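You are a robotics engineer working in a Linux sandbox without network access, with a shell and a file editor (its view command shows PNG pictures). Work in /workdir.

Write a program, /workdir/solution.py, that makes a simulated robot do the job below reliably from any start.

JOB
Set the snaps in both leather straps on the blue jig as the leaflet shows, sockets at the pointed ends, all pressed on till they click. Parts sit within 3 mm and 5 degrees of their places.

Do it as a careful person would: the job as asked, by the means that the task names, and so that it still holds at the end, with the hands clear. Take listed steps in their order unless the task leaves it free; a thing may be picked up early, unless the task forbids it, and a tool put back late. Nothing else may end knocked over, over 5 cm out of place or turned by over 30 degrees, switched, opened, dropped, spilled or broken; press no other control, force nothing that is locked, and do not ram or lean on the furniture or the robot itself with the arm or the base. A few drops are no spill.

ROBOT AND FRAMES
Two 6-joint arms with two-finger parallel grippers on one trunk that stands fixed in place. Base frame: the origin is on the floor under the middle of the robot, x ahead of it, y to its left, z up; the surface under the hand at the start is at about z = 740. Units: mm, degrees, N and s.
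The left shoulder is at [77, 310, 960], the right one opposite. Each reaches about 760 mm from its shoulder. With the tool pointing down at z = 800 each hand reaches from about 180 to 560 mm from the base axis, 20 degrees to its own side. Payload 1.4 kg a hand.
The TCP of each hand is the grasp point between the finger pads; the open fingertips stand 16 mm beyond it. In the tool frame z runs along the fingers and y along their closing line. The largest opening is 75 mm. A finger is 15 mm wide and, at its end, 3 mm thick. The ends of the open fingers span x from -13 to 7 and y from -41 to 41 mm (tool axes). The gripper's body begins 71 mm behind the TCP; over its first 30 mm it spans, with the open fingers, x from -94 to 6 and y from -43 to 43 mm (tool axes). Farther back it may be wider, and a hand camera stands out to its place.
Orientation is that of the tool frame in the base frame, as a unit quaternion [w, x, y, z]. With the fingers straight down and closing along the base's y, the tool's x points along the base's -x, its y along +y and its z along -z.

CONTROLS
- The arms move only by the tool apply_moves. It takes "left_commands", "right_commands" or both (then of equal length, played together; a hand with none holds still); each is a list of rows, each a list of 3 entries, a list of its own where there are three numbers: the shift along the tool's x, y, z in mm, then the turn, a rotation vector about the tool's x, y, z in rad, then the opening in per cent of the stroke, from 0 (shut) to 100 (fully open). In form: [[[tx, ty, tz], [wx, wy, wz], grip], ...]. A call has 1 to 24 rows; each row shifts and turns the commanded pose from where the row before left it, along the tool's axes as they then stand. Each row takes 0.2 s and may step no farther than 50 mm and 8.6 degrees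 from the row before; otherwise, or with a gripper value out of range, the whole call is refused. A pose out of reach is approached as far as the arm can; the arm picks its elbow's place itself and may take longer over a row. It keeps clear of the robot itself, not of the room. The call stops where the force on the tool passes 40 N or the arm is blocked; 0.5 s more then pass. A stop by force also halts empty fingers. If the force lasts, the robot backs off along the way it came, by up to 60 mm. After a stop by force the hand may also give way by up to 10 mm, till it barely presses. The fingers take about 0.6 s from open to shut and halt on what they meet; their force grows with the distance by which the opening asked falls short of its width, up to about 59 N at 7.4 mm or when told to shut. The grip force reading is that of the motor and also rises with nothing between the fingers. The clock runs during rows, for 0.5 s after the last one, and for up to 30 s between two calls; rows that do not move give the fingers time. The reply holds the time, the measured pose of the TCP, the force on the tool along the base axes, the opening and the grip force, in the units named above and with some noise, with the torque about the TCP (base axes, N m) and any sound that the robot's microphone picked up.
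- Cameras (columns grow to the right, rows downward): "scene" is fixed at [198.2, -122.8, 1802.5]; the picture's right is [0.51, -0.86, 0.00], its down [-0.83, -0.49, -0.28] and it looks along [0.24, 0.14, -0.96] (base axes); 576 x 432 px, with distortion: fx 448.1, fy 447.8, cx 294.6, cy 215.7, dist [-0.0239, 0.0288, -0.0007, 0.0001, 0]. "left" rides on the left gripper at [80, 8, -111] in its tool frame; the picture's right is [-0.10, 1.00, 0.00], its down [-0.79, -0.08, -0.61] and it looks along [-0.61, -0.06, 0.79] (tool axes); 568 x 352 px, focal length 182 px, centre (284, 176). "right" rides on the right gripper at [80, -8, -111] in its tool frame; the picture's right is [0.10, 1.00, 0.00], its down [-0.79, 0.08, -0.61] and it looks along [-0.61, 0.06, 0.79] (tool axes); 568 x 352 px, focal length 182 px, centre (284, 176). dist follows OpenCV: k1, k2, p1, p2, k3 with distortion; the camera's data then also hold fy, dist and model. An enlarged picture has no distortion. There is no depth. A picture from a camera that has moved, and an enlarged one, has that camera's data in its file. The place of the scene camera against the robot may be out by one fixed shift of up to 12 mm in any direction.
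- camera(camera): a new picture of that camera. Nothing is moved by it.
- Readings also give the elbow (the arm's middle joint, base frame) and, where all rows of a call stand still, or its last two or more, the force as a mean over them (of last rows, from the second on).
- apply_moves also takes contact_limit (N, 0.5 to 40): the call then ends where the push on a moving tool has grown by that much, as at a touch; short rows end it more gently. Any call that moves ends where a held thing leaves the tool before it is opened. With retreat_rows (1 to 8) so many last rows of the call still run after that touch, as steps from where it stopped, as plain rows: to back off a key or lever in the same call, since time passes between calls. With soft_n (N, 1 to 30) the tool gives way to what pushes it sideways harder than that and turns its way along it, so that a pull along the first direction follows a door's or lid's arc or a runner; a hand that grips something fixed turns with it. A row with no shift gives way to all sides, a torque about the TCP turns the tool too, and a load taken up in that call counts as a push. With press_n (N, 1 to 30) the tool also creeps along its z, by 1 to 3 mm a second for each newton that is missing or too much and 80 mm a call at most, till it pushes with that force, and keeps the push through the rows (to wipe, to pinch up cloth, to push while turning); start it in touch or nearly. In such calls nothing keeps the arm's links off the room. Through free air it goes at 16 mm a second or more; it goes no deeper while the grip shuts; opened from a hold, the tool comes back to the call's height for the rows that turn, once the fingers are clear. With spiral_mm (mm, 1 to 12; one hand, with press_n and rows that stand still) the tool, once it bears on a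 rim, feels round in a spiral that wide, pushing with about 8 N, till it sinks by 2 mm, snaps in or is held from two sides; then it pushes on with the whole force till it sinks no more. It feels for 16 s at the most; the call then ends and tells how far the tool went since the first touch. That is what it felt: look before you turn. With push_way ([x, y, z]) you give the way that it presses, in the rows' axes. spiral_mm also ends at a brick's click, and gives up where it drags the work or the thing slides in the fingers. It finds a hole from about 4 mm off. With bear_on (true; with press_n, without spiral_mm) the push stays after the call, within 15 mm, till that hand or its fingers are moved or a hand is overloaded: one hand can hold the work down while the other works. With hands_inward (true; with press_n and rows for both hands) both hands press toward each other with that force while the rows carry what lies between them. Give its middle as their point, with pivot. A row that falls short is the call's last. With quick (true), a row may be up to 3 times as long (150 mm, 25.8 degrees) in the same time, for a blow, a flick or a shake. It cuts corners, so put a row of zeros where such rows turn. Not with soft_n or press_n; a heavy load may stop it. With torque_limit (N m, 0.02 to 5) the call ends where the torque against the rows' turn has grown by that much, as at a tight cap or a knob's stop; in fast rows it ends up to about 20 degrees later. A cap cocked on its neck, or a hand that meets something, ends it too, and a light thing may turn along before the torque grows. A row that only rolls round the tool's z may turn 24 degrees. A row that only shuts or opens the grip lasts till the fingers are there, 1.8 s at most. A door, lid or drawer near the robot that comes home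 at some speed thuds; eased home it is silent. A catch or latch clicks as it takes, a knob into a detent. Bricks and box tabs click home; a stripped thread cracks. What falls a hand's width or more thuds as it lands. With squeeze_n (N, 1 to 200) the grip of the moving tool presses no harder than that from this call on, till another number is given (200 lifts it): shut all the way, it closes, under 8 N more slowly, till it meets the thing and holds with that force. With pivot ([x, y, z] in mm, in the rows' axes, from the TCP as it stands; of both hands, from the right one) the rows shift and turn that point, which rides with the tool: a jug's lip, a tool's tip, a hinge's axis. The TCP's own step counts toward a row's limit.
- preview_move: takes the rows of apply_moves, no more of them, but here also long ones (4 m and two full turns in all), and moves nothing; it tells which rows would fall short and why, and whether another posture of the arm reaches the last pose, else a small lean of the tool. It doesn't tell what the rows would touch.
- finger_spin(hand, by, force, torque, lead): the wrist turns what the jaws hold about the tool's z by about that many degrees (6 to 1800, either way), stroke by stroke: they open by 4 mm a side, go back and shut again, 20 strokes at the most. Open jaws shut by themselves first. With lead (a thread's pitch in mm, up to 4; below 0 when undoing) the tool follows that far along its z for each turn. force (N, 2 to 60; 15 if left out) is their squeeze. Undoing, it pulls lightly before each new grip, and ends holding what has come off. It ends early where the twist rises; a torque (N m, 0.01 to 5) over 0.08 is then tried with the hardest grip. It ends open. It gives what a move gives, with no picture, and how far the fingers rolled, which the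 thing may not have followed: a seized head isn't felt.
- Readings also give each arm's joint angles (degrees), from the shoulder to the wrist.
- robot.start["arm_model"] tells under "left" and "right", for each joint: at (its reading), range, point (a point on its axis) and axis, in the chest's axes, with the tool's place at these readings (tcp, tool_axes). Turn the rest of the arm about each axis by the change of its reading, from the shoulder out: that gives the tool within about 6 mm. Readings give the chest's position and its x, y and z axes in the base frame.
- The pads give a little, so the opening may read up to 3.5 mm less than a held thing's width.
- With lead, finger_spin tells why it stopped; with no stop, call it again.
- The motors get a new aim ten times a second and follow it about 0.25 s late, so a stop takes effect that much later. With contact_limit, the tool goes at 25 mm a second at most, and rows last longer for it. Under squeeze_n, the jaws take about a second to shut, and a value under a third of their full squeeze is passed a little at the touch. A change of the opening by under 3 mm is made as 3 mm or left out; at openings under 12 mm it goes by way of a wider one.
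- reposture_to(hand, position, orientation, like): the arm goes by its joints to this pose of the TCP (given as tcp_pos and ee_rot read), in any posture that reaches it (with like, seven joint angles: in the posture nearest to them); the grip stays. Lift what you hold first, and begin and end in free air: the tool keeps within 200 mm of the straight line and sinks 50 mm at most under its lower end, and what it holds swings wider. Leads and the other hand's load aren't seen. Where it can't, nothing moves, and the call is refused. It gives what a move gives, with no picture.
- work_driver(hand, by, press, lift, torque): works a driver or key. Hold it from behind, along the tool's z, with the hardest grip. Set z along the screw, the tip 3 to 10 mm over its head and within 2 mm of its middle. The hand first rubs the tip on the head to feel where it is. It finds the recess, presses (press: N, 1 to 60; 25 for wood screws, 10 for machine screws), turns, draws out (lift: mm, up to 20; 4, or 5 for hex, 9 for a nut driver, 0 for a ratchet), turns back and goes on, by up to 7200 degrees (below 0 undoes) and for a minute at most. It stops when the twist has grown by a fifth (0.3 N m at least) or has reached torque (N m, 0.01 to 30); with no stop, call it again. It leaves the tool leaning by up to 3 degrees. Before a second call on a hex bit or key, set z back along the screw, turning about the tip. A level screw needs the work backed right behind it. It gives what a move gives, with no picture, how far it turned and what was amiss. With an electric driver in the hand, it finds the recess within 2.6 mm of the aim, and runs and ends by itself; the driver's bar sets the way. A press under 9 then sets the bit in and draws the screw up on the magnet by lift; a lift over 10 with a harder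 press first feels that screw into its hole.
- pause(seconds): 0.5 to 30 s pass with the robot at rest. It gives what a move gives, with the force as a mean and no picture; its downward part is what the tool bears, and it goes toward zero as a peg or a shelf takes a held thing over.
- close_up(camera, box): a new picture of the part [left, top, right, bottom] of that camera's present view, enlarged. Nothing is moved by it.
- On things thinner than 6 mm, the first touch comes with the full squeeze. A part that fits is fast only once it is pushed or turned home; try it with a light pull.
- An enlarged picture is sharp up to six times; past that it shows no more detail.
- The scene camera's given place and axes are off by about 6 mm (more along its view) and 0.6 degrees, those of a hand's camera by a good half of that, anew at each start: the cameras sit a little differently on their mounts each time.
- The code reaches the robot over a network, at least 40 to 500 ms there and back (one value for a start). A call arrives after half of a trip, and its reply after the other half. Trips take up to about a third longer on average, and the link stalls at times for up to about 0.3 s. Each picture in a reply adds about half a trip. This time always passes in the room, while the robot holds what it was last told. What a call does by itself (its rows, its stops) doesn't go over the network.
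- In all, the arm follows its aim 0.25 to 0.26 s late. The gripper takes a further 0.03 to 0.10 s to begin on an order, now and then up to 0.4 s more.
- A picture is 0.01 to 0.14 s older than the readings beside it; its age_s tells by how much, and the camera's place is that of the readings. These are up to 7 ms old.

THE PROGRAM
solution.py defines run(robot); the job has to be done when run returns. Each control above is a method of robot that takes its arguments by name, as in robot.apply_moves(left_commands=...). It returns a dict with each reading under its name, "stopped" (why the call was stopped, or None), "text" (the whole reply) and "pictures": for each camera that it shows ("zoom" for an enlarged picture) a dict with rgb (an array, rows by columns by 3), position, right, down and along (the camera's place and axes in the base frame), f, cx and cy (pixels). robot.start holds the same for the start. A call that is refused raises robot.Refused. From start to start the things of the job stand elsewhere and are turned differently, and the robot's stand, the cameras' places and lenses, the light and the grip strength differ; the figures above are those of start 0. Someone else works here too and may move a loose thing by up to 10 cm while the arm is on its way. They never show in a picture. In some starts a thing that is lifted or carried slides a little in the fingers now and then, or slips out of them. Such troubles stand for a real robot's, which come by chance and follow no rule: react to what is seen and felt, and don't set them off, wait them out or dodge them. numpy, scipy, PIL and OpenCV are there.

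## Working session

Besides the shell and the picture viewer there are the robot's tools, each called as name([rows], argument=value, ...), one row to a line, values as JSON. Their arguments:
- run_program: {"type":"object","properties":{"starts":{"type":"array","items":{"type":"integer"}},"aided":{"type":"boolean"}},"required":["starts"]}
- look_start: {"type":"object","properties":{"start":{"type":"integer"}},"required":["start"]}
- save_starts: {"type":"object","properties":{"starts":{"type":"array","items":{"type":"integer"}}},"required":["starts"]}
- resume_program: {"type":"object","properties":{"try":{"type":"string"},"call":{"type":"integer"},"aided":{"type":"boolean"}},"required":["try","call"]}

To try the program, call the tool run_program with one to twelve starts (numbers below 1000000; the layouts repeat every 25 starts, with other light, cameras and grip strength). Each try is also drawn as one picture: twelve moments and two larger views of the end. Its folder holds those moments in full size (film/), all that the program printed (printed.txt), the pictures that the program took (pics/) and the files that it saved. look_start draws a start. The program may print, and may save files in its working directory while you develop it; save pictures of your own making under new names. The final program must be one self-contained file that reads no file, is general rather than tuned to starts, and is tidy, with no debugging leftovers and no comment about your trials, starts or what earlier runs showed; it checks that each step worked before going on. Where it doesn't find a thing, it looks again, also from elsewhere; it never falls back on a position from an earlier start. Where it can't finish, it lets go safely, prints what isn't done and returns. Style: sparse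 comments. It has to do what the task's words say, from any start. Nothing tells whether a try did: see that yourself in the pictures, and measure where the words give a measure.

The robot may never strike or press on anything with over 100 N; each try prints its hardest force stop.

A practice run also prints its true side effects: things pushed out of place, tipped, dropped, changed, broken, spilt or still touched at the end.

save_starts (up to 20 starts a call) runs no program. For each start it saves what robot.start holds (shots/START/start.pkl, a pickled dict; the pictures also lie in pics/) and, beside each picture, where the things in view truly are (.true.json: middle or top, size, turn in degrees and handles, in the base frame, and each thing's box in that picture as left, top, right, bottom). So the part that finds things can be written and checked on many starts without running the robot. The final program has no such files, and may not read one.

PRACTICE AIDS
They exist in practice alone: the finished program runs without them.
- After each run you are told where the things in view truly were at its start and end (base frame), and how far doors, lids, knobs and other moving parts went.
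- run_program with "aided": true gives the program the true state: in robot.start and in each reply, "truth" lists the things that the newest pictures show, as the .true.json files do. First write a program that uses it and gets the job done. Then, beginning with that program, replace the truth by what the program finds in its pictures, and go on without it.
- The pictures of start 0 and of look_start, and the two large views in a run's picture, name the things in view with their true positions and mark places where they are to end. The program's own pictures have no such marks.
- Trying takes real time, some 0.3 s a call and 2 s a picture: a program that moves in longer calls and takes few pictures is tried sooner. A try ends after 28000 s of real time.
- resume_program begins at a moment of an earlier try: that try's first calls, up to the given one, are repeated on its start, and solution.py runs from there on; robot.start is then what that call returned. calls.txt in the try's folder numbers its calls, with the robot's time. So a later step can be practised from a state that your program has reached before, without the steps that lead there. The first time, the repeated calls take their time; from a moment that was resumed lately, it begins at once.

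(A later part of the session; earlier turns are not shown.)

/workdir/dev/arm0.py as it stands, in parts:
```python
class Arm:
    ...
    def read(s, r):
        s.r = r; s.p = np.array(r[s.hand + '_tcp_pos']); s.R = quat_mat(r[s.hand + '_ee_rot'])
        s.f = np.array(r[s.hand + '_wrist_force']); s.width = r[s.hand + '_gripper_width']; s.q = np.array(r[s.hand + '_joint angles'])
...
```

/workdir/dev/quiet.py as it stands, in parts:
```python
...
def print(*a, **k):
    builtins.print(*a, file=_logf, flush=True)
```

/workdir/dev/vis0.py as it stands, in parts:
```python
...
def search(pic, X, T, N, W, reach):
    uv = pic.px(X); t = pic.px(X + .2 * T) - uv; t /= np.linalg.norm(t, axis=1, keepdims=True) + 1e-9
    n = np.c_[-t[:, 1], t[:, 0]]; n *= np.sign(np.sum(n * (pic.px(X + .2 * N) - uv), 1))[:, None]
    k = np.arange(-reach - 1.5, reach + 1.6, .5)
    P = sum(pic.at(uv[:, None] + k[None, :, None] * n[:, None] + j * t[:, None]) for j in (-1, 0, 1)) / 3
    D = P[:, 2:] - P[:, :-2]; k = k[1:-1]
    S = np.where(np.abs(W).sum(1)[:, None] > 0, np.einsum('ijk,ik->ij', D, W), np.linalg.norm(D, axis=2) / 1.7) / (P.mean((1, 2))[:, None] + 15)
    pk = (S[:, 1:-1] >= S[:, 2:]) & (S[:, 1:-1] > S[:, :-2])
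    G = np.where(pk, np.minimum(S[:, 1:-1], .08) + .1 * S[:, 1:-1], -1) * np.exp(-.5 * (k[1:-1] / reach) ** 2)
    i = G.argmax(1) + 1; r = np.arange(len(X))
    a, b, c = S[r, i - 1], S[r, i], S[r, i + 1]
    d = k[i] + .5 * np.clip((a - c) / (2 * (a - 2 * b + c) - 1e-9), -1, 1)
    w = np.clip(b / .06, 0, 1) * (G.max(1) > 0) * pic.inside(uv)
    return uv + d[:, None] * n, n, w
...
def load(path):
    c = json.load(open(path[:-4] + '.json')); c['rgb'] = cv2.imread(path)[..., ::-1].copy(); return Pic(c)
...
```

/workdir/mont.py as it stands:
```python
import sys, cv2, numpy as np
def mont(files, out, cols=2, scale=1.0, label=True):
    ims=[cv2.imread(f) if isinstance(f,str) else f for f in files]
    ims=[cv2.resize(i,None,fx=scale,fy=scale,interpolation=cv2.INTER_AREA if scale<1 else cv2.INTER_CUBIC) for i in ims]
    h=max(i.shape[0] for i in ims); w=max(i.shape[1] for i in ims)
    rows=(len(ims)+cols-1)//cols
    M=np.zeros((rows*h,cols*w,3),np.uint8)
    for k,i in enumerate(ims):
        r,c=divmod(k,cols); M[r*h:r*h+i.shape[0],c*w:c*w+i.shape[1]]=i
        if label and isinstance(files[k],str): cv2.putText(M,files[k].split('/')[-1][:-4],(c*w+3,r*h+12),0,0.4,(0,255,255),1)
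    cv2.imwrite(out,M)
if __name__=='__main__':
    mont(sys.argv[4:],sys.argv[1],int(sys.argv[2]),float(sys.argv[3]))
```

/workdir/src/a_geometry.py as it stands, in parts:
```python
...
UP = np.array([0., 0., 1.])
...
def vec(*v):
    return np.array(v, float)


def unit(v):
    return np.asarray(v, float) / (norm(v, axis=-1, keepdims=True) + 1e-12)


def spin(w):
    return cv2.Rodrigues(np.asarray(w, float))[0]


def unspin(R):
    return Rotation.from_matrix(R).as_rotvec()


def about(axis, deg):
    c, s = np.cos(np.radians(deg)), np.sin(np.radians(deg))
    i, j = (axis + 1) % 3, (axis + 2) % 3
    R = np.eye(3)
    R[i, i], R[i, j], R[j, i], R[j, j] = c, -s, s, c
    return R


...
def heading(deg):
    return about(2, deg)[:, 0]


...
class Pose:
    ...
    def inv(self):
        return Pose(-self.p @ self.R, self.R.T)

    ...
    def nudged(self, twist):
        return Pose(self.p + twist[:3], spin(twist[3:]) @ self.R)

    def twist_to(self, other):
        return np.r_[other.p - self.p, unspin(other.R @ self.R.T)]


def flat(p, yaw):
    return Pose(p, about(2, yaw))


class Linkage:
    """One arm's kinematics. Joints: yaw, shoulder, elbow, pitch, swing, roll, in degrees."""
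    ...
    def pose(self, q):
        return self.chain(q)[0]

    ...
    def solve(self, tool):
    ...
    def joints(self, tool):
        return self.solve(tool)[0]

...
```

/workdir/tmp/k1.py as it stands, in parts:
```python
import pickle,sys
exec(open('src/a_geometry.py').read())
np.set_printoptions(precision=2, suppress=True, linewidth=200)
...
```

View /workdir/tmp/a.png

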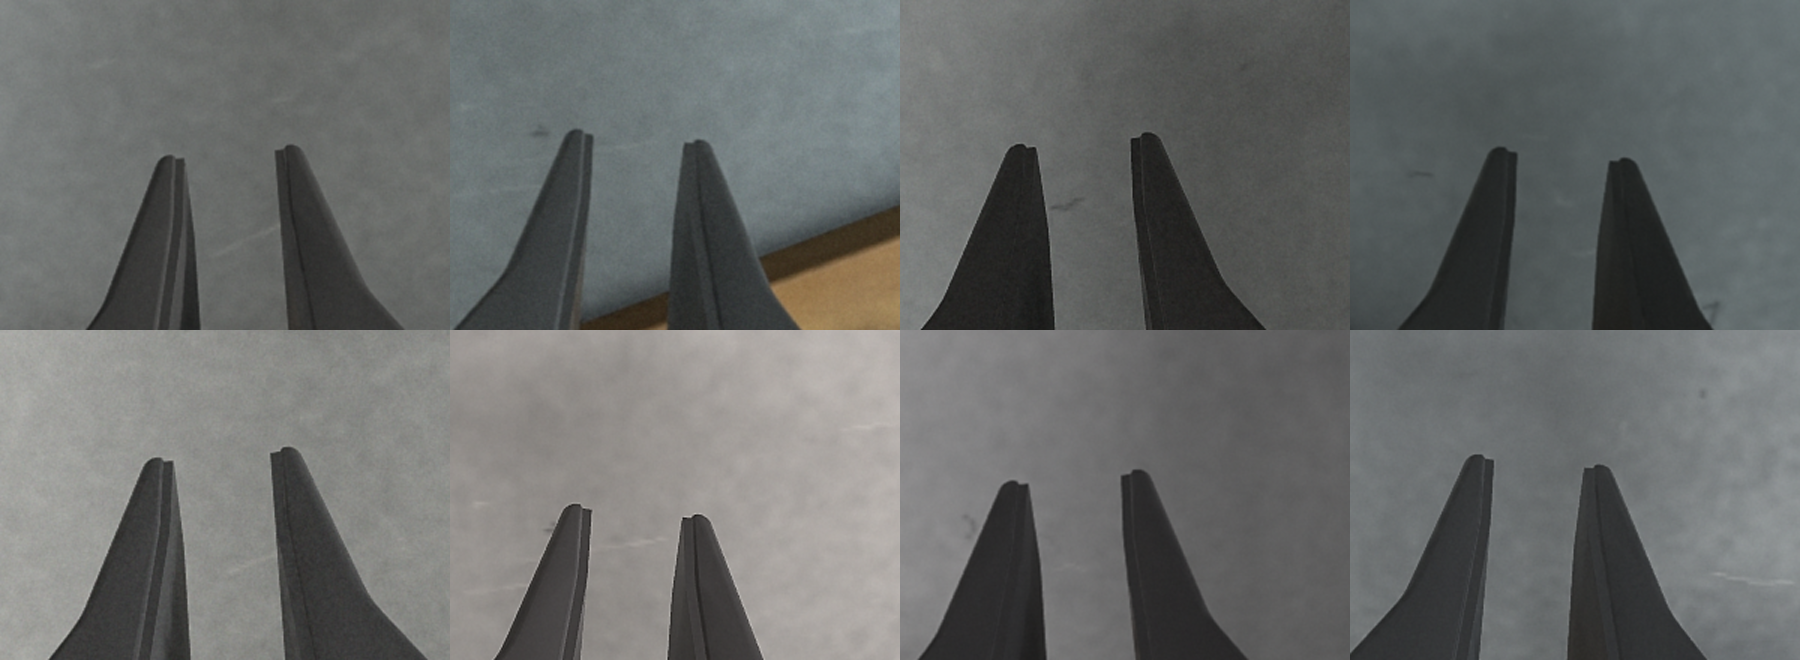

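```bash
cd /workdir; cat > tmp/v2.py <<'E'
import pickle,glob,json,numpy as np,sys
sys.path.insert(0,'src')
from a_geometry import *
np.set_printoptions(precision=2,suppress=True,linewidth=200)
for s in (2,5):
  D=pickle.load(open(f'runs/010_start{s}/log.pkl','rb'))
  for e in [dict(hand=h,pic=D['start']['pictures'][h],reply=D['start'],tag='start') for h in ('left','right')]+D['log']:
    h=e['hand']; S=e['reply']
    if h!='left': continue
    w,x,y,z=S[h+'_ee_rot']; T=Pose(S[h+'_tcp_pos'],Rotation.from_quat([x,y,z,w]).as_matrix())
    c=e['pic']; C=Pose(c['position'],Rotation.from_matrix(np.array([c['right'],c['down'],c['along']]).T).as_matrix())
    M=T.inv*C; print(s,h,e['tag'],M.p,np.degrees(unspin(M.R)),T.p,C.p,S[h+'_gripper_width'])
E
python3 tmp/v2.py
```

```text
2 left start [  80.41    7.3  -111.66] [-28.41 -31.39  91.62] [ 243.5  485.2 1012.9] [ 163.3  491.  1124.8] 75.1
2 left survey [  80.05    7.1  -111.24] [-28.4  -31.35  91.54] [310.8 251.3 998.7] [ 209.   280.4 1086. ] 75.1
2 left finger [  80.01    7.36 -111.47] [-28.41 -31.36  91.73] [302.1 301.3 862.2] [221.2 309.1 973. ] 59.9
2 left finger [  80.01    7.36 -111.47] [-28.4  -31.36  91.73] [302.1 301.3 862.2] [221.2 309.1 973. ] 59.9
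2 left finger [  80.15    7.19 -111.61] [-28.42 -31.32  91.63] [301.9 301.  861.8] [221.1 308.8 972.9] 30.0
2 left finger [  80.15    7.09 -111.61] [-28.42 -31.32  91.63] [301.9 301.  861.8] [221.1 308.7 972.9] 30.0
2 left finger [  80.25    7.32 -111.6 ] [-28.44 -31.39  91.65] [301.6 300.6 860.9] [220.7 308.3 972. ] 10.0
2 left finger [  80.25    7.32 -111.6 ] [-28.43 -31.38  91.65] [301.6 300.6 860.9] [220.7 308.3 972. ] 10.0
2 left board [  80.88    7.68 -111.01] [-28.49 -31.23  91.68] [506.7 315.9 875.5] [ 500.   287.8 1010. ] 30.0
2 left board [  80.84    7.68 -110.92] [-28.47 -31.26  91.69] [506.7 315.9 875.5] [ 500.   287.8 1009.9] 30.0
2 left board [  81.15    7.37 -111.28] [-28.38 -31.24  91.74] [494.6 296.1 814.4] [483.8 271.6 949.7] 30.0
2 left board [  81.24    7.36 -111.24] [-28.37 -31.27  91.75] [494.6 296.1 814.4] [483.8 271.5 949.7] 30.0
2 left board [  80.91    7.74 -111.14] [-28.4  -31.24  91.66] [555.6 347.1 808.6] [551.5 318.4 943.2] 30.0
2 left board [  80.81    7.84 -110.96] [-28.42 -31.22  91.65] [555.6 347.1 808.6] [551.4 318.4 943. ] 30.0
2 left jig [  81.48    7.9  -110.82] [-28.31 -31.28  91.81] [421.7  78.7 873.5] [ 403.9   59.  1008.7] 30.0
2 left jig [  81.73    7.98 -110.71] [-28.33 -31.25  91.84] [421.7  78.7 873.5] [ 403.7   58.8 1008.7] 30.0
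2 left jig [  80.6     7.36 -111.21] [-28.28 -31.34  91.74] [420.   79.4 807.8] [397.1  66.4 942.8] 30.0
2 left jig [  80.45    7.28 -111.06] [-28.25 -31.44  91.75] [420.   79.4 807.8] [397.2  66.4 942.6] 30.0
2 left rack [  79.86    7.46 -110.62] [-28.48 -31.52  91.59] [523.9  57.2 894.6] [433.7 112.9 980.8] 74.8
2 left rack [  79.93    7.55 -110.53] [-28.45 -31.52  91.6 ] [523.9  57.2 894.6] [433.7 113.  980.7] 74.8
5 left start [  80.79    8.44 -111.74] [-28.54 -31.31  91.73] [305.5 133.3 959.9] [ 224.3  143.4 1071.2] 75.0
5 left survey [  81.1     8.73 -111.92] [-28.5  -31.24  91.9 ] [308.2 247.7 999.2] [ 206.2  278.4 1087.7] 75.0
5 left finger [  80.21    8.6  -111.55] [-28.48 -31.33  91.76] [300.5 302.1 862.8] [219.4 310.7 973.7] 60.0
5 left finger [  80.31    8.6  -111.55] [-28.47 -31.32  91.77] [300.5 302.1 862.8] [219.3 310.7 973.7] 60.0
5 left finger [  80.21    8.6  -111.65] [-28.45 -31.3   91.79] [300.4 302.1 862.6] [219.3 310.7 973.6] 30.0
5 left finger [  80.21    8.5  -111.65] [-28.45 -31.3   91.79] [300.4 302.1 862.6] [219.3 310.6 973.6] 30.0
5 left finger [  80.23    8.6  -111.58] [-28.5  -31.36  91.79] [300.1 302.  862.6] [219.2 310.6 973.7] 9.9
5 left finger [  80.23    8.6  -111.58] [-28.5  -31.35  91.79] [300.1 302.  862.6] [219.2 310.6 973.7] 9.9
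5 left board [  80.19    7.69 -112.07] [-28.44 -31.49  91.74] [501.2 285.4 876. ] [ 492.3  258.6 1011.1] 30.0
5 left board [  80.19    7.69 -112.07] [-28.43 -31.49  91.74] [501.2 285.4 876. ] [ 492.3  258.6 1011.1] 30.0
5 left board [  79.79    8.49 -111.39] [-28.42 -31.33  91.77] [494.5 261.8 814.1] [480.2 240.1 948.9] 30.0
5 left board [  79.79    8.49 -111.39] [-28.42 -31.33  91.77] [494.5 261.8 814.1] [480.2 240.1 948.9] 30.0
5 left board [  79.34    7.87 -112.37] [-28.35 -31.51  91.71] [536.2 325.4 807.1] [530.4 299.5 942.3] 30.0
5 left board [  79.34    7.87 -112.37] [-28.35 -31.52  91.7 ] [536.2 325.4 807.1] [530.4 299.5 942.3] 30.0
5 left jig [  79.23    8.3  -110.28] [-28.28 -31.46  92.12] [507.9 -47.9 877.2] [ 535.   -45.6 1010.5] 30.0
5 left jig [  79.1     8.27 -110.23] [-28.27 -31.47  92.11] [507.9 -47.9 877.2] [ 534.9  -45.6 1010.4] 30.0
5 left jig [  81.05    7.72 -111.02] [-28.34 -31.29  91.75] [505.3 -48.8 806.1] [534.4 -44.5 940.6] 30.0
5 left jig [  81.01    7.68 -111.15] [-28.34 -31.28  91.76] [505.3 -48.8 806.1] [534.3 -44.5 940.7] 30.0
5 left rack [  79.76    8.73 -112.95] [-28.74 -31.55  91.75] [524.   62.  870.5] [436.5 117.3 962.6] 75.0
5 left rack [  79.81    8.81 -112.96] [-28.73 -31.55  91.75] [524.   62.  870.5] [436.5 117.4 962.6] 75.0
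```

```bash
cd /workdir; cat > tmp/c2.py <<'E'
import sys,pickle; sys.path.insert(0,'/workdir/src')
from a_geometry import *
from scipy.optimize import least_squares
np.set_printoptions(precision=2,suppress=True,linewidth=200)
V=pickle.load(open('tmp/views.pkl','rb'))
for run in ('006_start0','006_start3'):
  D=pickle.load(open(f'runs/{run}/log.pkl','rb'))
  for h in ('left','right'):
    k=Linkage(D['model'][h],np.array([0,0,960.]))
    vs=[v for v in V if v['run']==run and v['hand']==h and v['rms']<.15 and v['n']>(500 if v['tag']=='free' else 160) and abs(v['f'][2])<2.5]
    for v in vs:
        cR=np.array(v['cR']); 
        if abs(cR[:,2]@v['Rt'][:,2]-.79)>.03: cR=cR.T
        v['C']=Pose(v['cp'],Rotation.from_matrix(cR).as_matrix()); v['T']=Pose(v['p'],v['Rt'])
        v['Ct']=Pose(v['p']+v['dp']+v['Q']@(v['C'].p-v['p']),v['Q']@v['C'].R)
        v['J']=k.pose(k.zero+k.sign*np.array(v['q'])[k.MOTORS])
    Ms=[v['T'].inv*v['C'] for v in vs]; M=Pose(np.mean([m.p for m in Ms],0),Rotation.from_matrix([m.R for m in Ms]).mean().as_matrix())
    print(run,h,len(vs),'M',M.p,np.degrees(unspin(M.R)),'sd',np.std([m.p for m in Ms],0),'J-T',np.std([v['J'].p-v['T'].p for v in vs],0),'J-C',np.std([v['J'].p-(v['C']*M.inv).p for v in vs],0))
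    for name,f in (('cam',lambda v:v['C']*M.inv),('tcp',lambda v:v['T']),('joint',lambda v:v['J'])):
        def res(x):
            out=[]
            for v in vs:
                T=f(v); q=k.joints(T); T=k.pose(q+x[:6])*k.pose(q).inv*T
                G=flat(x[12:15],0)*Pose([450,0,0],about(2,x[15]))*Pose([-450,0,0])
                t=(G*T).twist_to(v['Ct']*(M.nudged(np.r_[x[6:9],np.radians(x[9:12])])).inv)
                out.append(np.r_[t[:3],np.degrees(t[3:])*3])
            return np.array(out)
        r=least_squares(lambda x:np.r_[res(x).ravel(),x*np.r_[[.1]*6,[.1]*3,[1]*3,[.5]*3,1]],np.zeros(16),loss='soft_l1')
        print('  ',name,r.x,'rms',np.sqrt((res(r.x)**2).mean(0))*[1,1,1,1/3,1/3,1/3])
E
python3 tmp/c2.py
```

```text
006_start0 left 13 M [-2.9   2.8   1.17] [10.65 32.43 41.94] sd [ 7.6  12.01  4.85] J-T [0.26 0.21 0.26] J-C [ 3.17 13.55  6.26]
   cam [ 0.15  0.93  0.33 -0.62  1.08  0.58  0.78  2.77 -2.57  0.08  0.12 -0.22 -1.08  0.78  1.91  0.01] rms [1.16 1.12 0.77 0.08 0.12 0.25]
   tcp [  2.69   2.28  -0.54   0.52  -8.24   0.96   2.19   1.08  -6.67  -5.18  -0.38  -3.29   1.05  -0.46   3.75 -15.91] rms [ 3.73 10.46  7.24 12.37 21.42 25.67]
   joint [  2.74   2.21  -0.54   0.63  -8.4    0.82   2.01   0.95  -6.9   -5.3   -0.52  -3.36   1.05  -0.47   2.87 -16.16] rms [ 3.85 10.43  7.32 12.33 21.41 25.64]
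006_start0 right 9 M [-11.39  13.61   1.6 ] [-31.04  19.81  70.89] sd [12.42 15.09  7.53] J-T [0.23 0.33 0.27] J-C [19.65  2.58  7.52]
   cam [-1.24  0.01 -0.76 -4.29  1.72 -0.8  -8.73 23.86 -6.07 -1.91  0.73 -0.11  0.85  0.13 -0.46  1.41] rms [2.28 2.64 0.66 0.16 0.62 0.14]
   tcp [ -0.66   7.36  -4.26  14.95   3.48  -2.09   1.62 -75.85 -47.46  23.59   4.2   69.58   0.45   0.42   0.75  56.77] rms [27.39  9.89  7.88  0.77  2.17 40.43]
   joint [ -0.63   7.42  -4.41  15.09   3.54  -2.07   2.24 -75.62 -47.53  23.62   4.15  69.35   0.45   0.43   0.62  56.54] rms [27.53  9.76  7.98  0.83  2.14 40.45]
006_start3 left 16 M [ 0.2   0.28 -1.03] [10.36 31.17 -2.55] sd [4.45 0.84 5.72] J-T [0.23 0.27 0.26] J-C [2.29 2.08 6.7 ]
   cam [-0.53  0.3  -1.24  0.83  1.62  0.29  2.49 -0.24  1.06 -0.05  0.22 -0.21 -0.29  0.61 -0.34 -0.77] rms [0.9  0.79 0.74 0.11 0.16 0.56]
   tcp [ -0.91   4.86  -3.79  11.07   6.51  41.36  -7.79 -32.17   7.33  11.06 -13.35  -0.35  43.07  -0.35  29.81  41.16] rms [ 3.09  9.39  7.09  8.01 23.82  0.82]
   joint [ -0.95   4.99  -3.72  10.74   6.62  41.48  -7.83 -32.04   7.01  11.23 -13.29  -0.4   42.55  -0.35  30.89  41.29] rms [ 3.09  9.33  6.98  8.05 23.81  0.8 ]
006_start3 right 8 M [-0.47 -1.46  0.13] [-4.01 14.83 56.18] sd [3.17 2.13 4.85] J-T [0.19 0.23 0.13] J-C [1.74 2.67 5.16]
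   cam [-0.57  0.09  0.75  0.91 -1.81  0.53 -8.19 -1.7   4.91 -0.57  0.08  0.24  1.92  2.26  0.35 -1.84] rms [2.38 1.84 0.43 0.39 0.68 0.47]
   tcp [-2.4   1.11 -0.16 -3.05  5.69  1.29 -0.72 -0.48 -1.98 16.65  2.48 57.2   0.51 -0.73 -1.89 53.95] rms [ 2.85  3.45  6.05  7.    5.31 21.13]
   joint [-2.41  0.97 -0.07 -3.16  5.67  1.57 -0.51 -0.5  -1.06 16.59  2.64 57.05  0.52 -0.84 -1.99 54.07] rms [ 2.79  3.51  6.05  7.02  5.27 21.14]
```

```bash
cd /workdir; python3 - <<'E'
s=open('tmp/c2.py').read()
s=s.replace("""for run in ('006_start0','006_start3'):
  D=pickle.load(open(f'runs/{run}/log.pkl','rb'))
""","""for run in ('006_start0','006_start3'):
  D=pickle.load(open(f'runs/{run}/log.pkl','rb')); log=D['log']; i=0
  for v in [v for v in V if v['run']==run]:
    c=log[i]['pic']; i+=2 if log[i]['tag']=='free' else 1
    v['cp']=c['position']; v['cR']=np.array([c['right'],c['down'],c['along']]).T
""")
open('tmp/c2.py','w').write(s)
E
python3 tmp/c2.py
```

```text
006_start0 left 13 M [  79.85    8.05 -111.3 ] [-28.46 -31.32  91.75] sd [0.39 0.54 0.25] J-T [0.26 0.21 0.26] J-C [0.36 0.44 0.41]
   cam [ 0.11 -0.1   0.78  0.08  0.97 -0.13  2.85  3.02  1.89 -0.09 -0.   -0.07  1.58 -0.73  0.32 -0.56] rms [0.6  0.89 0.57 0.08 0.12 0.23]
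   tcp [ 0.19 -0.22  0.87  0.12  0.93 -0.12  3.45  2.67  2.24 -0.1  -0.03 -0.06  2.08 -0.9   0.3  -0.61] rms [0.59 1.01 0.59 0.09 0.15 0.24]
   joint [ 0.18 -0.33  0.93  0.19  0.96 -0.07  3.53  2.66  2.72 -0.04 -0.03 -0.06  2.32 -1.01  0.29 -0.55] rms [0.69 1.04 0.68 0.08 0.15 0.27]
006_start0 right 9 M [  80.38   -7.82 -110.58] [-30.59 -27.73  81.09] sd [0.16 0.27 0.2 ] J-T [0.23 0.33 0.27] J-C [0.34 0.37 0.35]
   cam [-0.33 -1.09  1.86 -3.66  2.1  -2.06 -3.65 -2.23 -2.52 -0.07 -0.22  0.02 -8.22 -1.37 -0.59 -0.68] rms [0.77 0.95 0.51 0.14 0.08 0.14]
   tcp [-0.34 -0.85  1.6  -3.64  2.05 -2.01 -3.52 -2.48 -3.2  -0.08 -0.24  0.03 -9.   -1.44 -0.66 -0.6 ] rms [0.75 1.01 0.4  0.16 0.09 0.16]
   joint [-0.35 -0.87  1.64 -3.64  2.12 -2.07 -3.55 -2.18 -3.59 -0.06 -0.21  0.02 -8.59 -1.39 -0.87 -0.66] rms [0.92 1.08 0.44 0.16 0.08 0.14]
006_start3 left 16 M [  80.55    8.33 -111.65] [-28.37 -31.29  91.81] sd [0.35 0.25 0.12] J-T [0.23 0.27 0.26] J-C [0.24 0.31 0.26]
   cam [-0.56 -0.36  1.01 -1.03  1.64  1.46 -0.49  0.63 -1.7   0.37  0.46  0.    0.74 -0.79  0.77  0.38] rms [0.4  0.7  0.48 0.07 0.06 0.16]
   tcp [-0.53 -0.41  1.   -0.88  1.69  1.38 -0.72  0.28 -0.9   0.39  0.38  0.01  0.62 -0.64  0.98  0.26] rms [0.39 0.7  0.46 0.07 0.07 0.17]
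   joint [-0.53 -0.24  0.84 -0.88  1.66  1.43 -0.71  0.37 -1.48  0.36  0.37  0.01  0.42 -0.51  1.12  0.33] rms [0.42 0.66 0.48 0.07 0.06 0.17]
006_start3 right 8 M [  80.4    -7.61 -110.56] [-30.68 -27.82  81.08] sd [0.35 0.16 0.11] J-T [0.19 0.23 0.13] J-C [0.23 0.38 0.17]
   cam [-0.23  0.62 -0.52  1.89 -1.53  3.24 -6.91 -4.25  5.41  0.13  0.21  0.12  2.69  1.22  0.41  0.38] rms [0.71 0.57 0.55 0.13 0.08 0.1 ]
   tcp [-0.22  0.74 -0.57  1.82 -1.47  3.32 -6.79 -4.27  4.81  0.18  0.25  0.12  2.65  1.16  0.68  0.45] rms [0.8  0.67 0.57 0.11 0.1  0.09]
   joint [-0.18  0.58 -0.37  1.74 -1.44  3.37 -6.71 -4.12  5.23  0.16  0.34  0.12  3.19  1.28  0.58  0.45] rms [0.71 0.72 0.6  0.12 0.1  0.1 ]
```

```bash
cd /workdir; df -h . | tail -1; du -sh runs; cat > src/b_vision.py <<'E'


# ---------------------------------------------------------------- pictures

class Picture:
    def __init__(self, shot, pose, screens):
        self.rgb = cv2.GaussianBlur(shot['rgb'].astype(np.float32), (0, 0), .7)
        self.f, self.centre, self.pose = shot['f'], vec(shot['cx'], shot['cy']) - .5, pose
        self.free = np.zeros(self.rgb.shape[:2], np.uint8)
        self.free[3:-3, 3:-3] = 1
        self.free = self.without(screens)

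    def pixel(self, X):
        d = self.pose.inv(X)
        return self.centre + self.f * d[..., :2] / np.maximum(d[..., 2:], 5.)

    def ray(self, uv):
        return self.pose.R @ vec(*(uv - self.centre) / self.f, 1)

    def scale(self, X):
        return self.f / max(self.pose.inv(X)[2], 5.)

    def without(self, screens):
        """Mask of what is left in view behind convex bodies, each given by its corners."""
        free = self.free.copy()
        for corners in screens:
            if self.pose.inv(corners)[:, 2].min() > 10:
                outline = cv2.convexHull(np.round(self.pixel(corners)).astype(np.int32))
                cv2.fillConvexPoly(free, outline, 0)
                cv2.polylines(free, [outline], True, 0, 3)
        return free

    def project(self, pose, edges):
        """Visible side of a thing's edges: points, pixels, outward directions in the picture, colour steps."""
        edges = edges[edges[:, 12] * np.sum(edges[:, 6:9] * unit(pose.inv(self.pose.p) - edges[:, :3]), 1) >= edges[:, 13]]
        X = pose(edges[:, :3])
        uv = self.pixel(X)
        along, out = (self.pixel(X + .2 * edges[:, i:i + 3] @ pose.R.T) - uv for i in (3, 6))
        across = unit(along[:, ::-1] * [-1, 1])
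        return X, uv, across * np.sign(np.sum(across * out, 1))[:, None], edges[:, 9:12]


def sample(image, uv, how=cv2.INTER_LINEAR):
    grid = uv.reshape(len(uv), -1, 2).astype(np.float32)
    return cv2.remap(image, grid, None, how).reshape(uv.shape[:-1] + image.shape[2:])


def edge_rows(X, along, out, step=(0, 0, 0), side=0, margin=0.):
    """Edge points with their direction, outward normal and colour step; side says which way they must face."""
    return np.column_stack([np.broadcast_to(c, (len(X), n)) for c, n in
                            ((X, 3), (along, 3), (out, 3), (step, 3), (side, 1), (margin, 1))])


def circle(centre, radius, count=32, **options):
    out = np.array([heading(a) for a in (np.arange(count) + .5) * 360 / count])
    return edge_rows(centre + radius * out, np.cross(UP, out), out, **options)


def segment(a, b, **options):
    count = int(norm(b - a) / 4) + 1
    X = a + np.outer((np.arange(count) + .5) / count, b - a)
    return edge_rows(X, unit(b - a), np.cross(unit(b - a), UP), **options)


def prism(outline, low, high, step):
    return np.vstack([segment(vec(*a, z), vec(*b, z), step=step, side=side)
                      for a, b in zip(outline, np.roll(outline, -1, 0)) for z, side in ((high, -1), (low, 1))])


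def rectangle(x0, x1, y0, y1):
    return np.array([[x0, y0], [x1, y0], [x1, y1], [x0, y1]], float)


def solid(outline, low, high):
    return np.array([[*p, z] for p in outline for z in (low, high)])


def nearest_edges(picture, uv, across, step, reach):
    """How far across each expected edge the picture shows one, and how clearly."""
    k = np.arange(-reach - 1.5, reach + 1.6, .5)
    line = uv[:, None] + k[:, None] * across[:, None]
    colour = sum(sample(picture.rgb, line + j * across[:, None, ::-1] * [-1, 1]) for j in (-1, 0, 1)) / 3
    change = (colour[:, 2:] - colour[:, :-2]) / (colour.mean((1, 2))[:, None, None] + 15)
    slope = np.where(step.any(1)[:, None], np.einsum('ijk,ik->ij', change, step), norm(change, axis=2) / 1.7)
    before, here, after, k = slope[:, :-2], slope[:, 1:-1], slope[:, 2:], k[2:-2]
    merit = np.where((here >= after) & (here > before), np.minimum(here, .08) + .1 * here, 0) * np.exp(-.5 * (k / reach) ** 2)
    best = np.arange(len(uv)), merit.argmax(1)
    finer = np.clip((before - after)[best] / (2 * (before - 2 * here + after)[best] - 1e-9), -1, 1)
    return k[best[1]] + .5 * finer, np.clip(here[best] / .05, 0, 1) * (merit[best] > 0)


def fit_edges(picture, edges, expected, doubt, screens=(), start=None, slack=0.):
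    """Pose that lays a thing's edges on the picture's, its covariance, and the share of the edges that agree."""
    free, prior, pose = picture.without(screens), np.linalg.inv(doubt), start or expected
    grain = max(1., (picture.f / 180) ** .5)
    reach = None
    for _ in range(12):
        X, uv, across, step = picture.project(pose, edges)
        local = picture.pose.inv(X)
        keep = (sample(free, uv, cv2.INTER_NEAREST) > 0) & (local[:, 2] > 40)
        if keep.sum() < 15:
            return expected, doubt, None
        X, uv, across, step, local = X[keep], uv[keep], across[keep], step[keep], local[keep]
        m = np.c_[across, -np.sum(across * local[:, :2], 1) / local[:, 2]] * picture.f / local[:, 2:] @ picture.pose.R.T
        J = np.c_[m, np.cross(X - pose.p, m)]
        if reach is None:
            spread = slack * picture.scale(pose.p) or 2.5 * np.sqrt(np.sum(J @ doubt * J, 1).mean())
            reach = np.clip(spread, 3 * grain, 12 * grain)
        gap, clear = nearest_edges(picture, uv, across, step, reach)
        back, shift, weight = pose.twist_to(expected), np.zeros(6), 4 / grain ** 2 / (1 + len(X) / 60)
        for width in (reach, reach / 2, reach / 4):
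            w = weight * clear / (1 + ((gap - J @ shift) / width) ** 2)
            known = J.T * w @ J + prior
            shift = np.linalg.solve(known, J.T @ (w * gap) + prior @ back)
        pose, moved = pose.nudged(shift), abs(J @ shift).mean()
        if reach <= 2 * grain and moved < .1:
            break
        reach = max(2 * grain, reach * (.85 if moved > reach / 6 else .55))
    agree = (abs(gap - J @ shift) < .8 * grain) & (clear > .4)
    floor = np.diag([1, 1, 1, 5e3, 5e3, 5e3]) * picture.scale(pose.p) ** 2 * 2
    share = np.linalg.eigvals(np.linalg.solve(J.T @ J + floor, J[agree].T @ J[agree] + floor)).real.min()
    return pose, np.linalg.inv(known), share


def match_shape(picture, edges, pose, reach, screens=()):
    """Where in the picture, within reach mm, a small thing's edges fit best, and how well."""
    _, uv, across, _ = picture.project(pose, edges)
    free = picture.without(screens)
    keep = sample(free, uv, cv2.INTER_NEAREST) > 0
    if keep.sum() < 25:
        return None, 0.
    uv, across = uv[keep], across[keep]
    span = int(reach * picture.scale(pose.p)) + 2
    low = np.floor(uv.min(0)).astype(int) - 2
    size = np.ceil(uv.max(0)).astype(int) + 3 - low
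    window = np.stack(np.meshgrid(*(np.arange(a - span, a + n + span) for a, n in zip(low, size))), -1)
    rgb = sample(picture.rgb, window)
    gv, gu = np.gradient(np.log(rgb + 25), axis=(0, 1))
    power = np.sum(gu ** 2 + gv ** 2, 2)
    seen = sample(free, window, cv2.INTER_NEAREST) / (cv2.dilate(power, np.ones((3, 3))) + .003)
    slant = np.dstack([np.sum(gu ** 2 - gv ** 2, 2) * seen, np.sum(2 * gu * gv, 2) * seen]).astype(np.float32)
    pattern, corner = np.zeros((size[1], size[0], 2), np.float32), np.floor(uv).astype(int)
    for d in ((0, 0), (0, 1), (1, 0), (1, 1)):
        share = np.prod(1 - abs(corner + d - uv), 1)[:, None]
        np.add.at(pattern, tuple((corner + d - low).T[::-1]),
                  share * np.c_[across[:, 0] ** 2 - across[:, 1] ** 2, 2 * across.prod(1)])
    score = cv2.matchTemplate(slant, pattern, cv2.TM_CCORR) / len(uv)
    score = cv2.GaussianBlur(score, (0, 0), .6)
    v, u = np.add(np.unravel_index(score[1:-1, 1:-1].argmax(), np.subtract(score.shape, 2)), 1)
    finer = [np.clip((a - c) / (2 * (a - 2 * b + c) - 1e-9), -1, 1) for a, b, c in (score[v, u - 1:u + 2], score[v - 1:v + 2, u])]
    return picture.pixel(pose.p) + [u - span, v - span] + finer, score[v, u]
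E
cat > tmp/f1.py <<'E'
import sys,pickle; sys.path.insert(0,'/workdir')
from mont import mont
exec(open('src/a_geometry.py').read()+open('src/b_vision.py').read())
from scipy.optimize import least_squares
np.set_printoptions(precision=2,suppress=True,linewidth=200)
M0={'left':Pose([80.2,8.1,-111.5],spin(np.radians([-28.42,-31.34,91.77]))),'right':Pose([80.45,-7.77,-110.5],spin(np.radians([-30.53,-27.73,81.08])))}
def tip(pic,X):
    s=pic.scale(X); c=np.round(pic.pixel(X)).astype(int); r=int(9*s)
    low=np.maximum(c-[int(5.5*s) if abs(X[1])<10 else r,r],0)
    g=pic.rgb[low[1]:c[1]+int(1.3*r),low[0]:2*c[0]-low[0]].mean(2).astype(np.uint8)
    dark=cv2.threshold(g,0,1,cv2.THRESH_BINARY_INV|cv2.THRESH_OTSU)[1]
    n,lab,st,_=cv2.connectedComponentsWithStats(dark); v,u=np.nonzero(lab==1+st[1:,4].argmax())
    k=int(7*s*s); return low+[u[:k].mean(),v[:k].mean()]
obs=[]
for s in (2,5,9,12):
    D=pickle.load(open(f'runs/010_start{s}/log.pkl','rb'))
    for e in D['log']:
        if e['tag']=='finger' and e['pic']['f']>500 and e['w']>20:
            p=Picture(e['pic'],M0[e['hand']],[]); obs.append(((s,e['hand']),p,e['w'],[tip(p,vec(4,sg*(e['w']/2+1.7),14)) for sg in(-1,1)]))
keys=sorted({o[0] for o in obs})
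def res(x):
    out=[]
    for key,p,w,uv in obs:
        i=3+6*keys.index(key); p.pose=M0[key[1]].nudged(x[i:i+6]*[1,1,1,.01,.01,.01])
        for sg,u in zip((-1,1),uv): out+=list(p.pixel(vec(x[0],sg*(w/2+x[1]),x[2]))-u)
    return np.r_[np.array(out)/.4,x[3:]*np.tile([.5,.5,.5,1.5,1.5,1.5],len(keys))]
r=least_squares(res,np.r_[4,1.7,14,np.zeros(6*len(keys))],loss='soft_l1'); print(r.x[:3]); print(r.x[3:].reshape(-1,6)); print(r.fun[:4*len(obs)].reshape(-1,8)*.4)
E
python3 tmp/f1.py
```

```text
/dev/vda        252G  1.8G   80G   3% /
345M	runs
[ 5.12  1.73 16.27]
[[ 2.89 -2.86 -2.67  0.59  0.1   0.06]
 [-1.26  2.34 -0.03  0.07 -0.16  1.03]
 [-2.29  0.53  3.15 -0.33 -0.07  0.18]
 [ 0.67 -0.62 -0.45  0.19  0.05 -0.08]
 [-4.68 -2.93  4.85  0.58 -0.11 -0.33]
 [ 4.05  1.59 -0.46 -0.06  0.23 -0.07]
 [-0.36  1.58  0.89 -0.37  0.02  0.07]
 [ 0.73  1.35 -4.61 -0.47 -0.06  0.11]]
[[ -0.06   0.04  -0.05   0.25  -0.01   0.08   0.11  -0.59]
 [ -0.65   0.4  -33.65   4.62   0.72  -0.44   6.96  -1.21]
 [  0.09   0.15  -0.01   0.29  -0.08  -0.16  -0.    -0.28]
 [ -0.01   0.25  -0.06   0.13  -0.04  -0.28   0.1   -0.11]
 [  0.19   0.18  -0.15   0.17  -0.3   -0.1    0.23  -0.27]
 [ -0.1    0.2   -0.09   0.04   0.07  -0.3    0.13   0.01]
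 [ -0.11   0.14   0.16   0.2    0.3   -0.16  -0.4   -0.18]
 [ -0.13   0.19   0.19   0.26   0.24  -0.24  -0.32  -0.19]]
```

```bash
cd /workdir; cat >> tmp/f1.py <<'E'
def gripper(w):
    out=[]
    for s in (-1,1):
        for part in ([(7.5,-.5,17),(7.5,3.5,17),(-6,-.5,17),(-6,3.5,17),(7.5,-.5,-14),(7.5,11,-14),(-28,-.5,-14),(-28,9,-14)],
                     [(7.5,-.5,-12),(7.5,10,-12),(-26,-.5,-12),(7.5,-.5,-72),(7.5,33,-58),(7.5,33,-72),(-94,-.5,-72)]):
            out.append((np.array(part)+[0,w/2,0])*[1,s,1])
    return out+[solid(rectangle(-94,8,-48,48),-120,-68)]
ims=[]
for s in (2,12):
    D=pickle.load(open(f'runs/010_start{s}/log.pkl','rb'))
    for e in D['log']:
        if e['pic']['f']<200 and e['tag'] in('survey','finger') and (s,e['hand']) in((2,'left'),(12,'right')) and abs(e['w']-60)>3:
            i=3+6*keys.index((s,e['hand'])); M=M0[e['hand']].nudged(r.x[i:i+6]*[1,1,1,.01,.01,.01])
            p=Picture(e['pic'],M,[]); im=cv2.resize((255*(e['pic']['rgb'][...,::-1]/255.)**.6).astype(np.uint8),None,fx=3,fy=3,interpolation=cv2.INTER_CUBIC)
            for h in gripper(e['w']): cv2.polylines(im,[cv2.convexHull(np.round((p.pixel(h)+.5)*3).astype(np.int32))],True,(0,255,0),1)
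            ims.append(im[400:,400:1350])
mont(ims[0::3]+ims[1::3]+ims[2::3],'tmp/a.png',2,.9)
E
python3 tmp/f1.py >/dev/null
```

```text
(no output)
```

View /workdir/tmp/a.png

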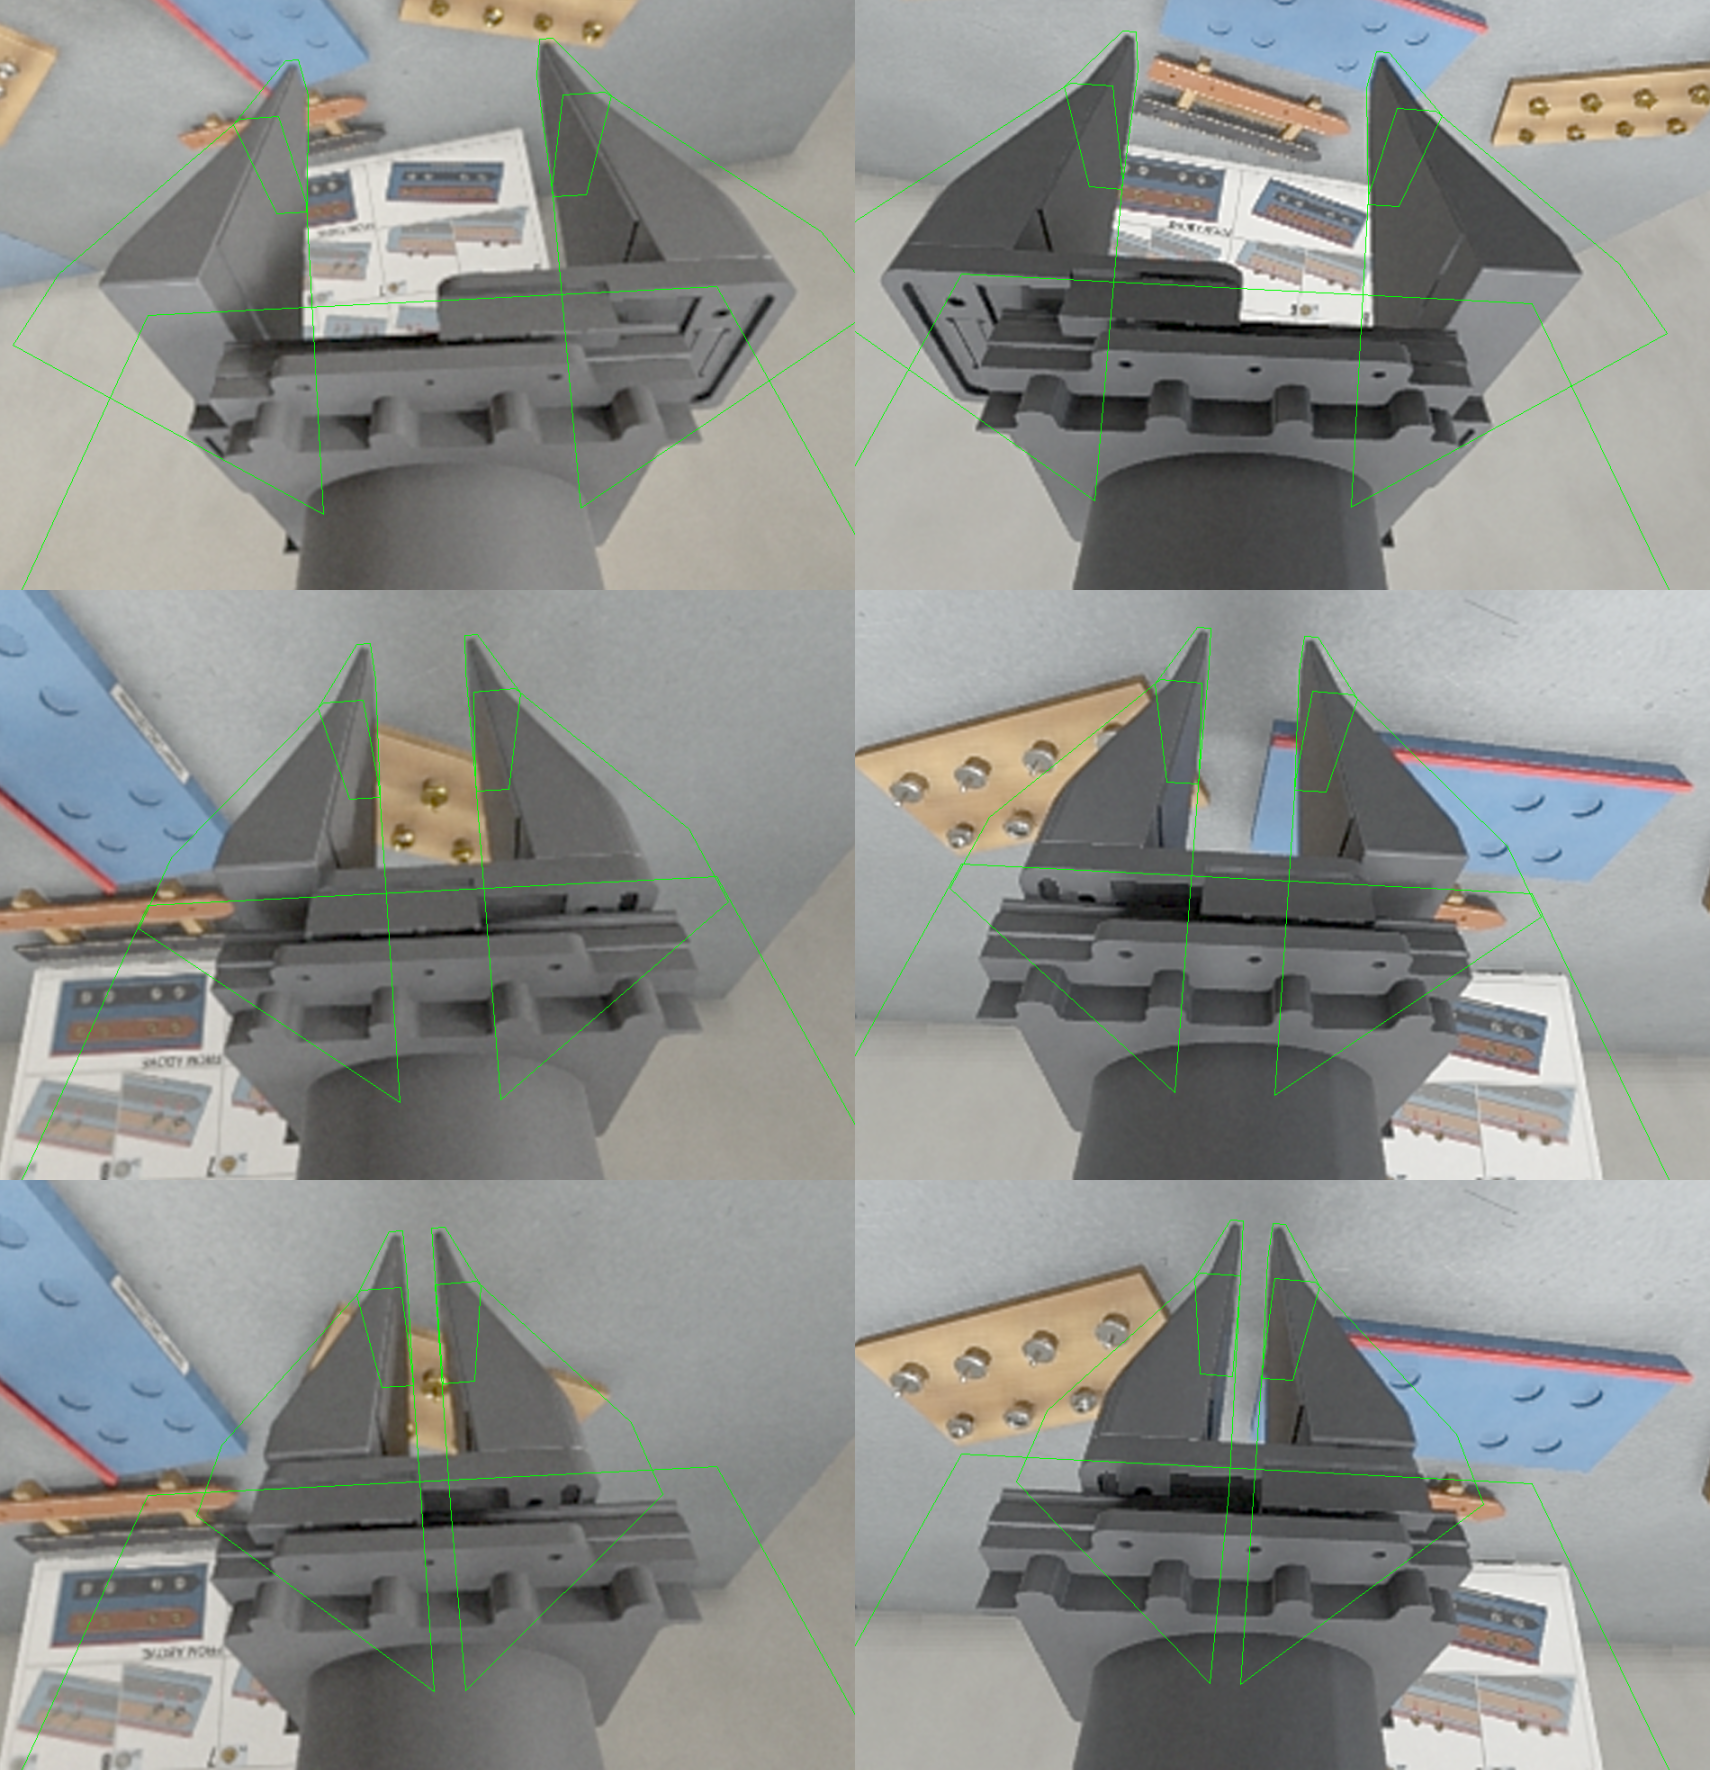

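```bash
cd /workdir; cat > tmp/col.py <<'E'
import sys,pickle; sys.path.insert(0,'/workdir')
from mont import mont
exec(open('src/a_geometry.py').read()+open('src/b_vision.py').read())
ims=[]
for s in (2,5,9,12):
    D=pickle.load(open(f'runs/010_start{s}/log.pkl','rb'))
    for e in D['log']:
        if e['pic']['f']<200 and e['tag'] in('survey','rack'):
            rgb=cv2.GaussianBlur(e['pic']['rgb'].astype(np.float32),(0,0),.7)
            L=np.log(rgb+8); c=np.dstack([L[...,0]-L[...,1],L[...,2]-L[...,1]]); w=np.median(c[:150].reshape(-1,2),0); c-=w
            print(s,e['tag'],e['hand'],w.round(2))
            H=np.histogram2d(c[:230,:,1].ravel(),c[:230,:,0].ravel(),bins=200,range=[[-1.2,.8],[-.8,1.2]])[0]
            im=cv2.applyColorMap(np.clip(np.log1p(H)*60,0,255).astype(np.uint8),cv2.COLORMAP_INFERNO); im=cv2.resize(im,None,fx=2,fy=2,interpolation=0)
            for k in range(0,400,40): cv2.line(im,(k,0),(k,400),(70,70,70)); cv2.line(im,(0,k),(400,k),(70,70,70)); cv2.putText(im,'%.1f'%(k/200-.8),(k,10),0,.3,(255,255,255)); cv2.putText(im,'%.1f'%(k/200-1.2),(0,k),0,.3,(255,255,255))
            ims.append(im)
mont(ims,'tmp/a.png',4,1)
E
python3 tmp/col.py
```

```text
2 survey left [-0.03 -0.01]
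2 survey right [-0.09  0.02]
2 rack left [-0.03 -0.01]
2 rack right [-0.08  0.02]
5 survey left [-0.02 -0.01]
5 survey right [-0.08  0.01]
5 rack left [-0.02 -0.01]
5 rack right [-0.09  0.02]
9 survey left [-0.   -0.03]
9 survey right [ 0.03 -0.02]
9 rack left [-0.   -0.03]
9 rack right [ 0.03 -0.02]
12 survey left [0.01 0.  ]
12 survey right [-0.03  0.01]
12 rack left [0.01 0.  ]
12 rack right [-0.03  0.01]
```

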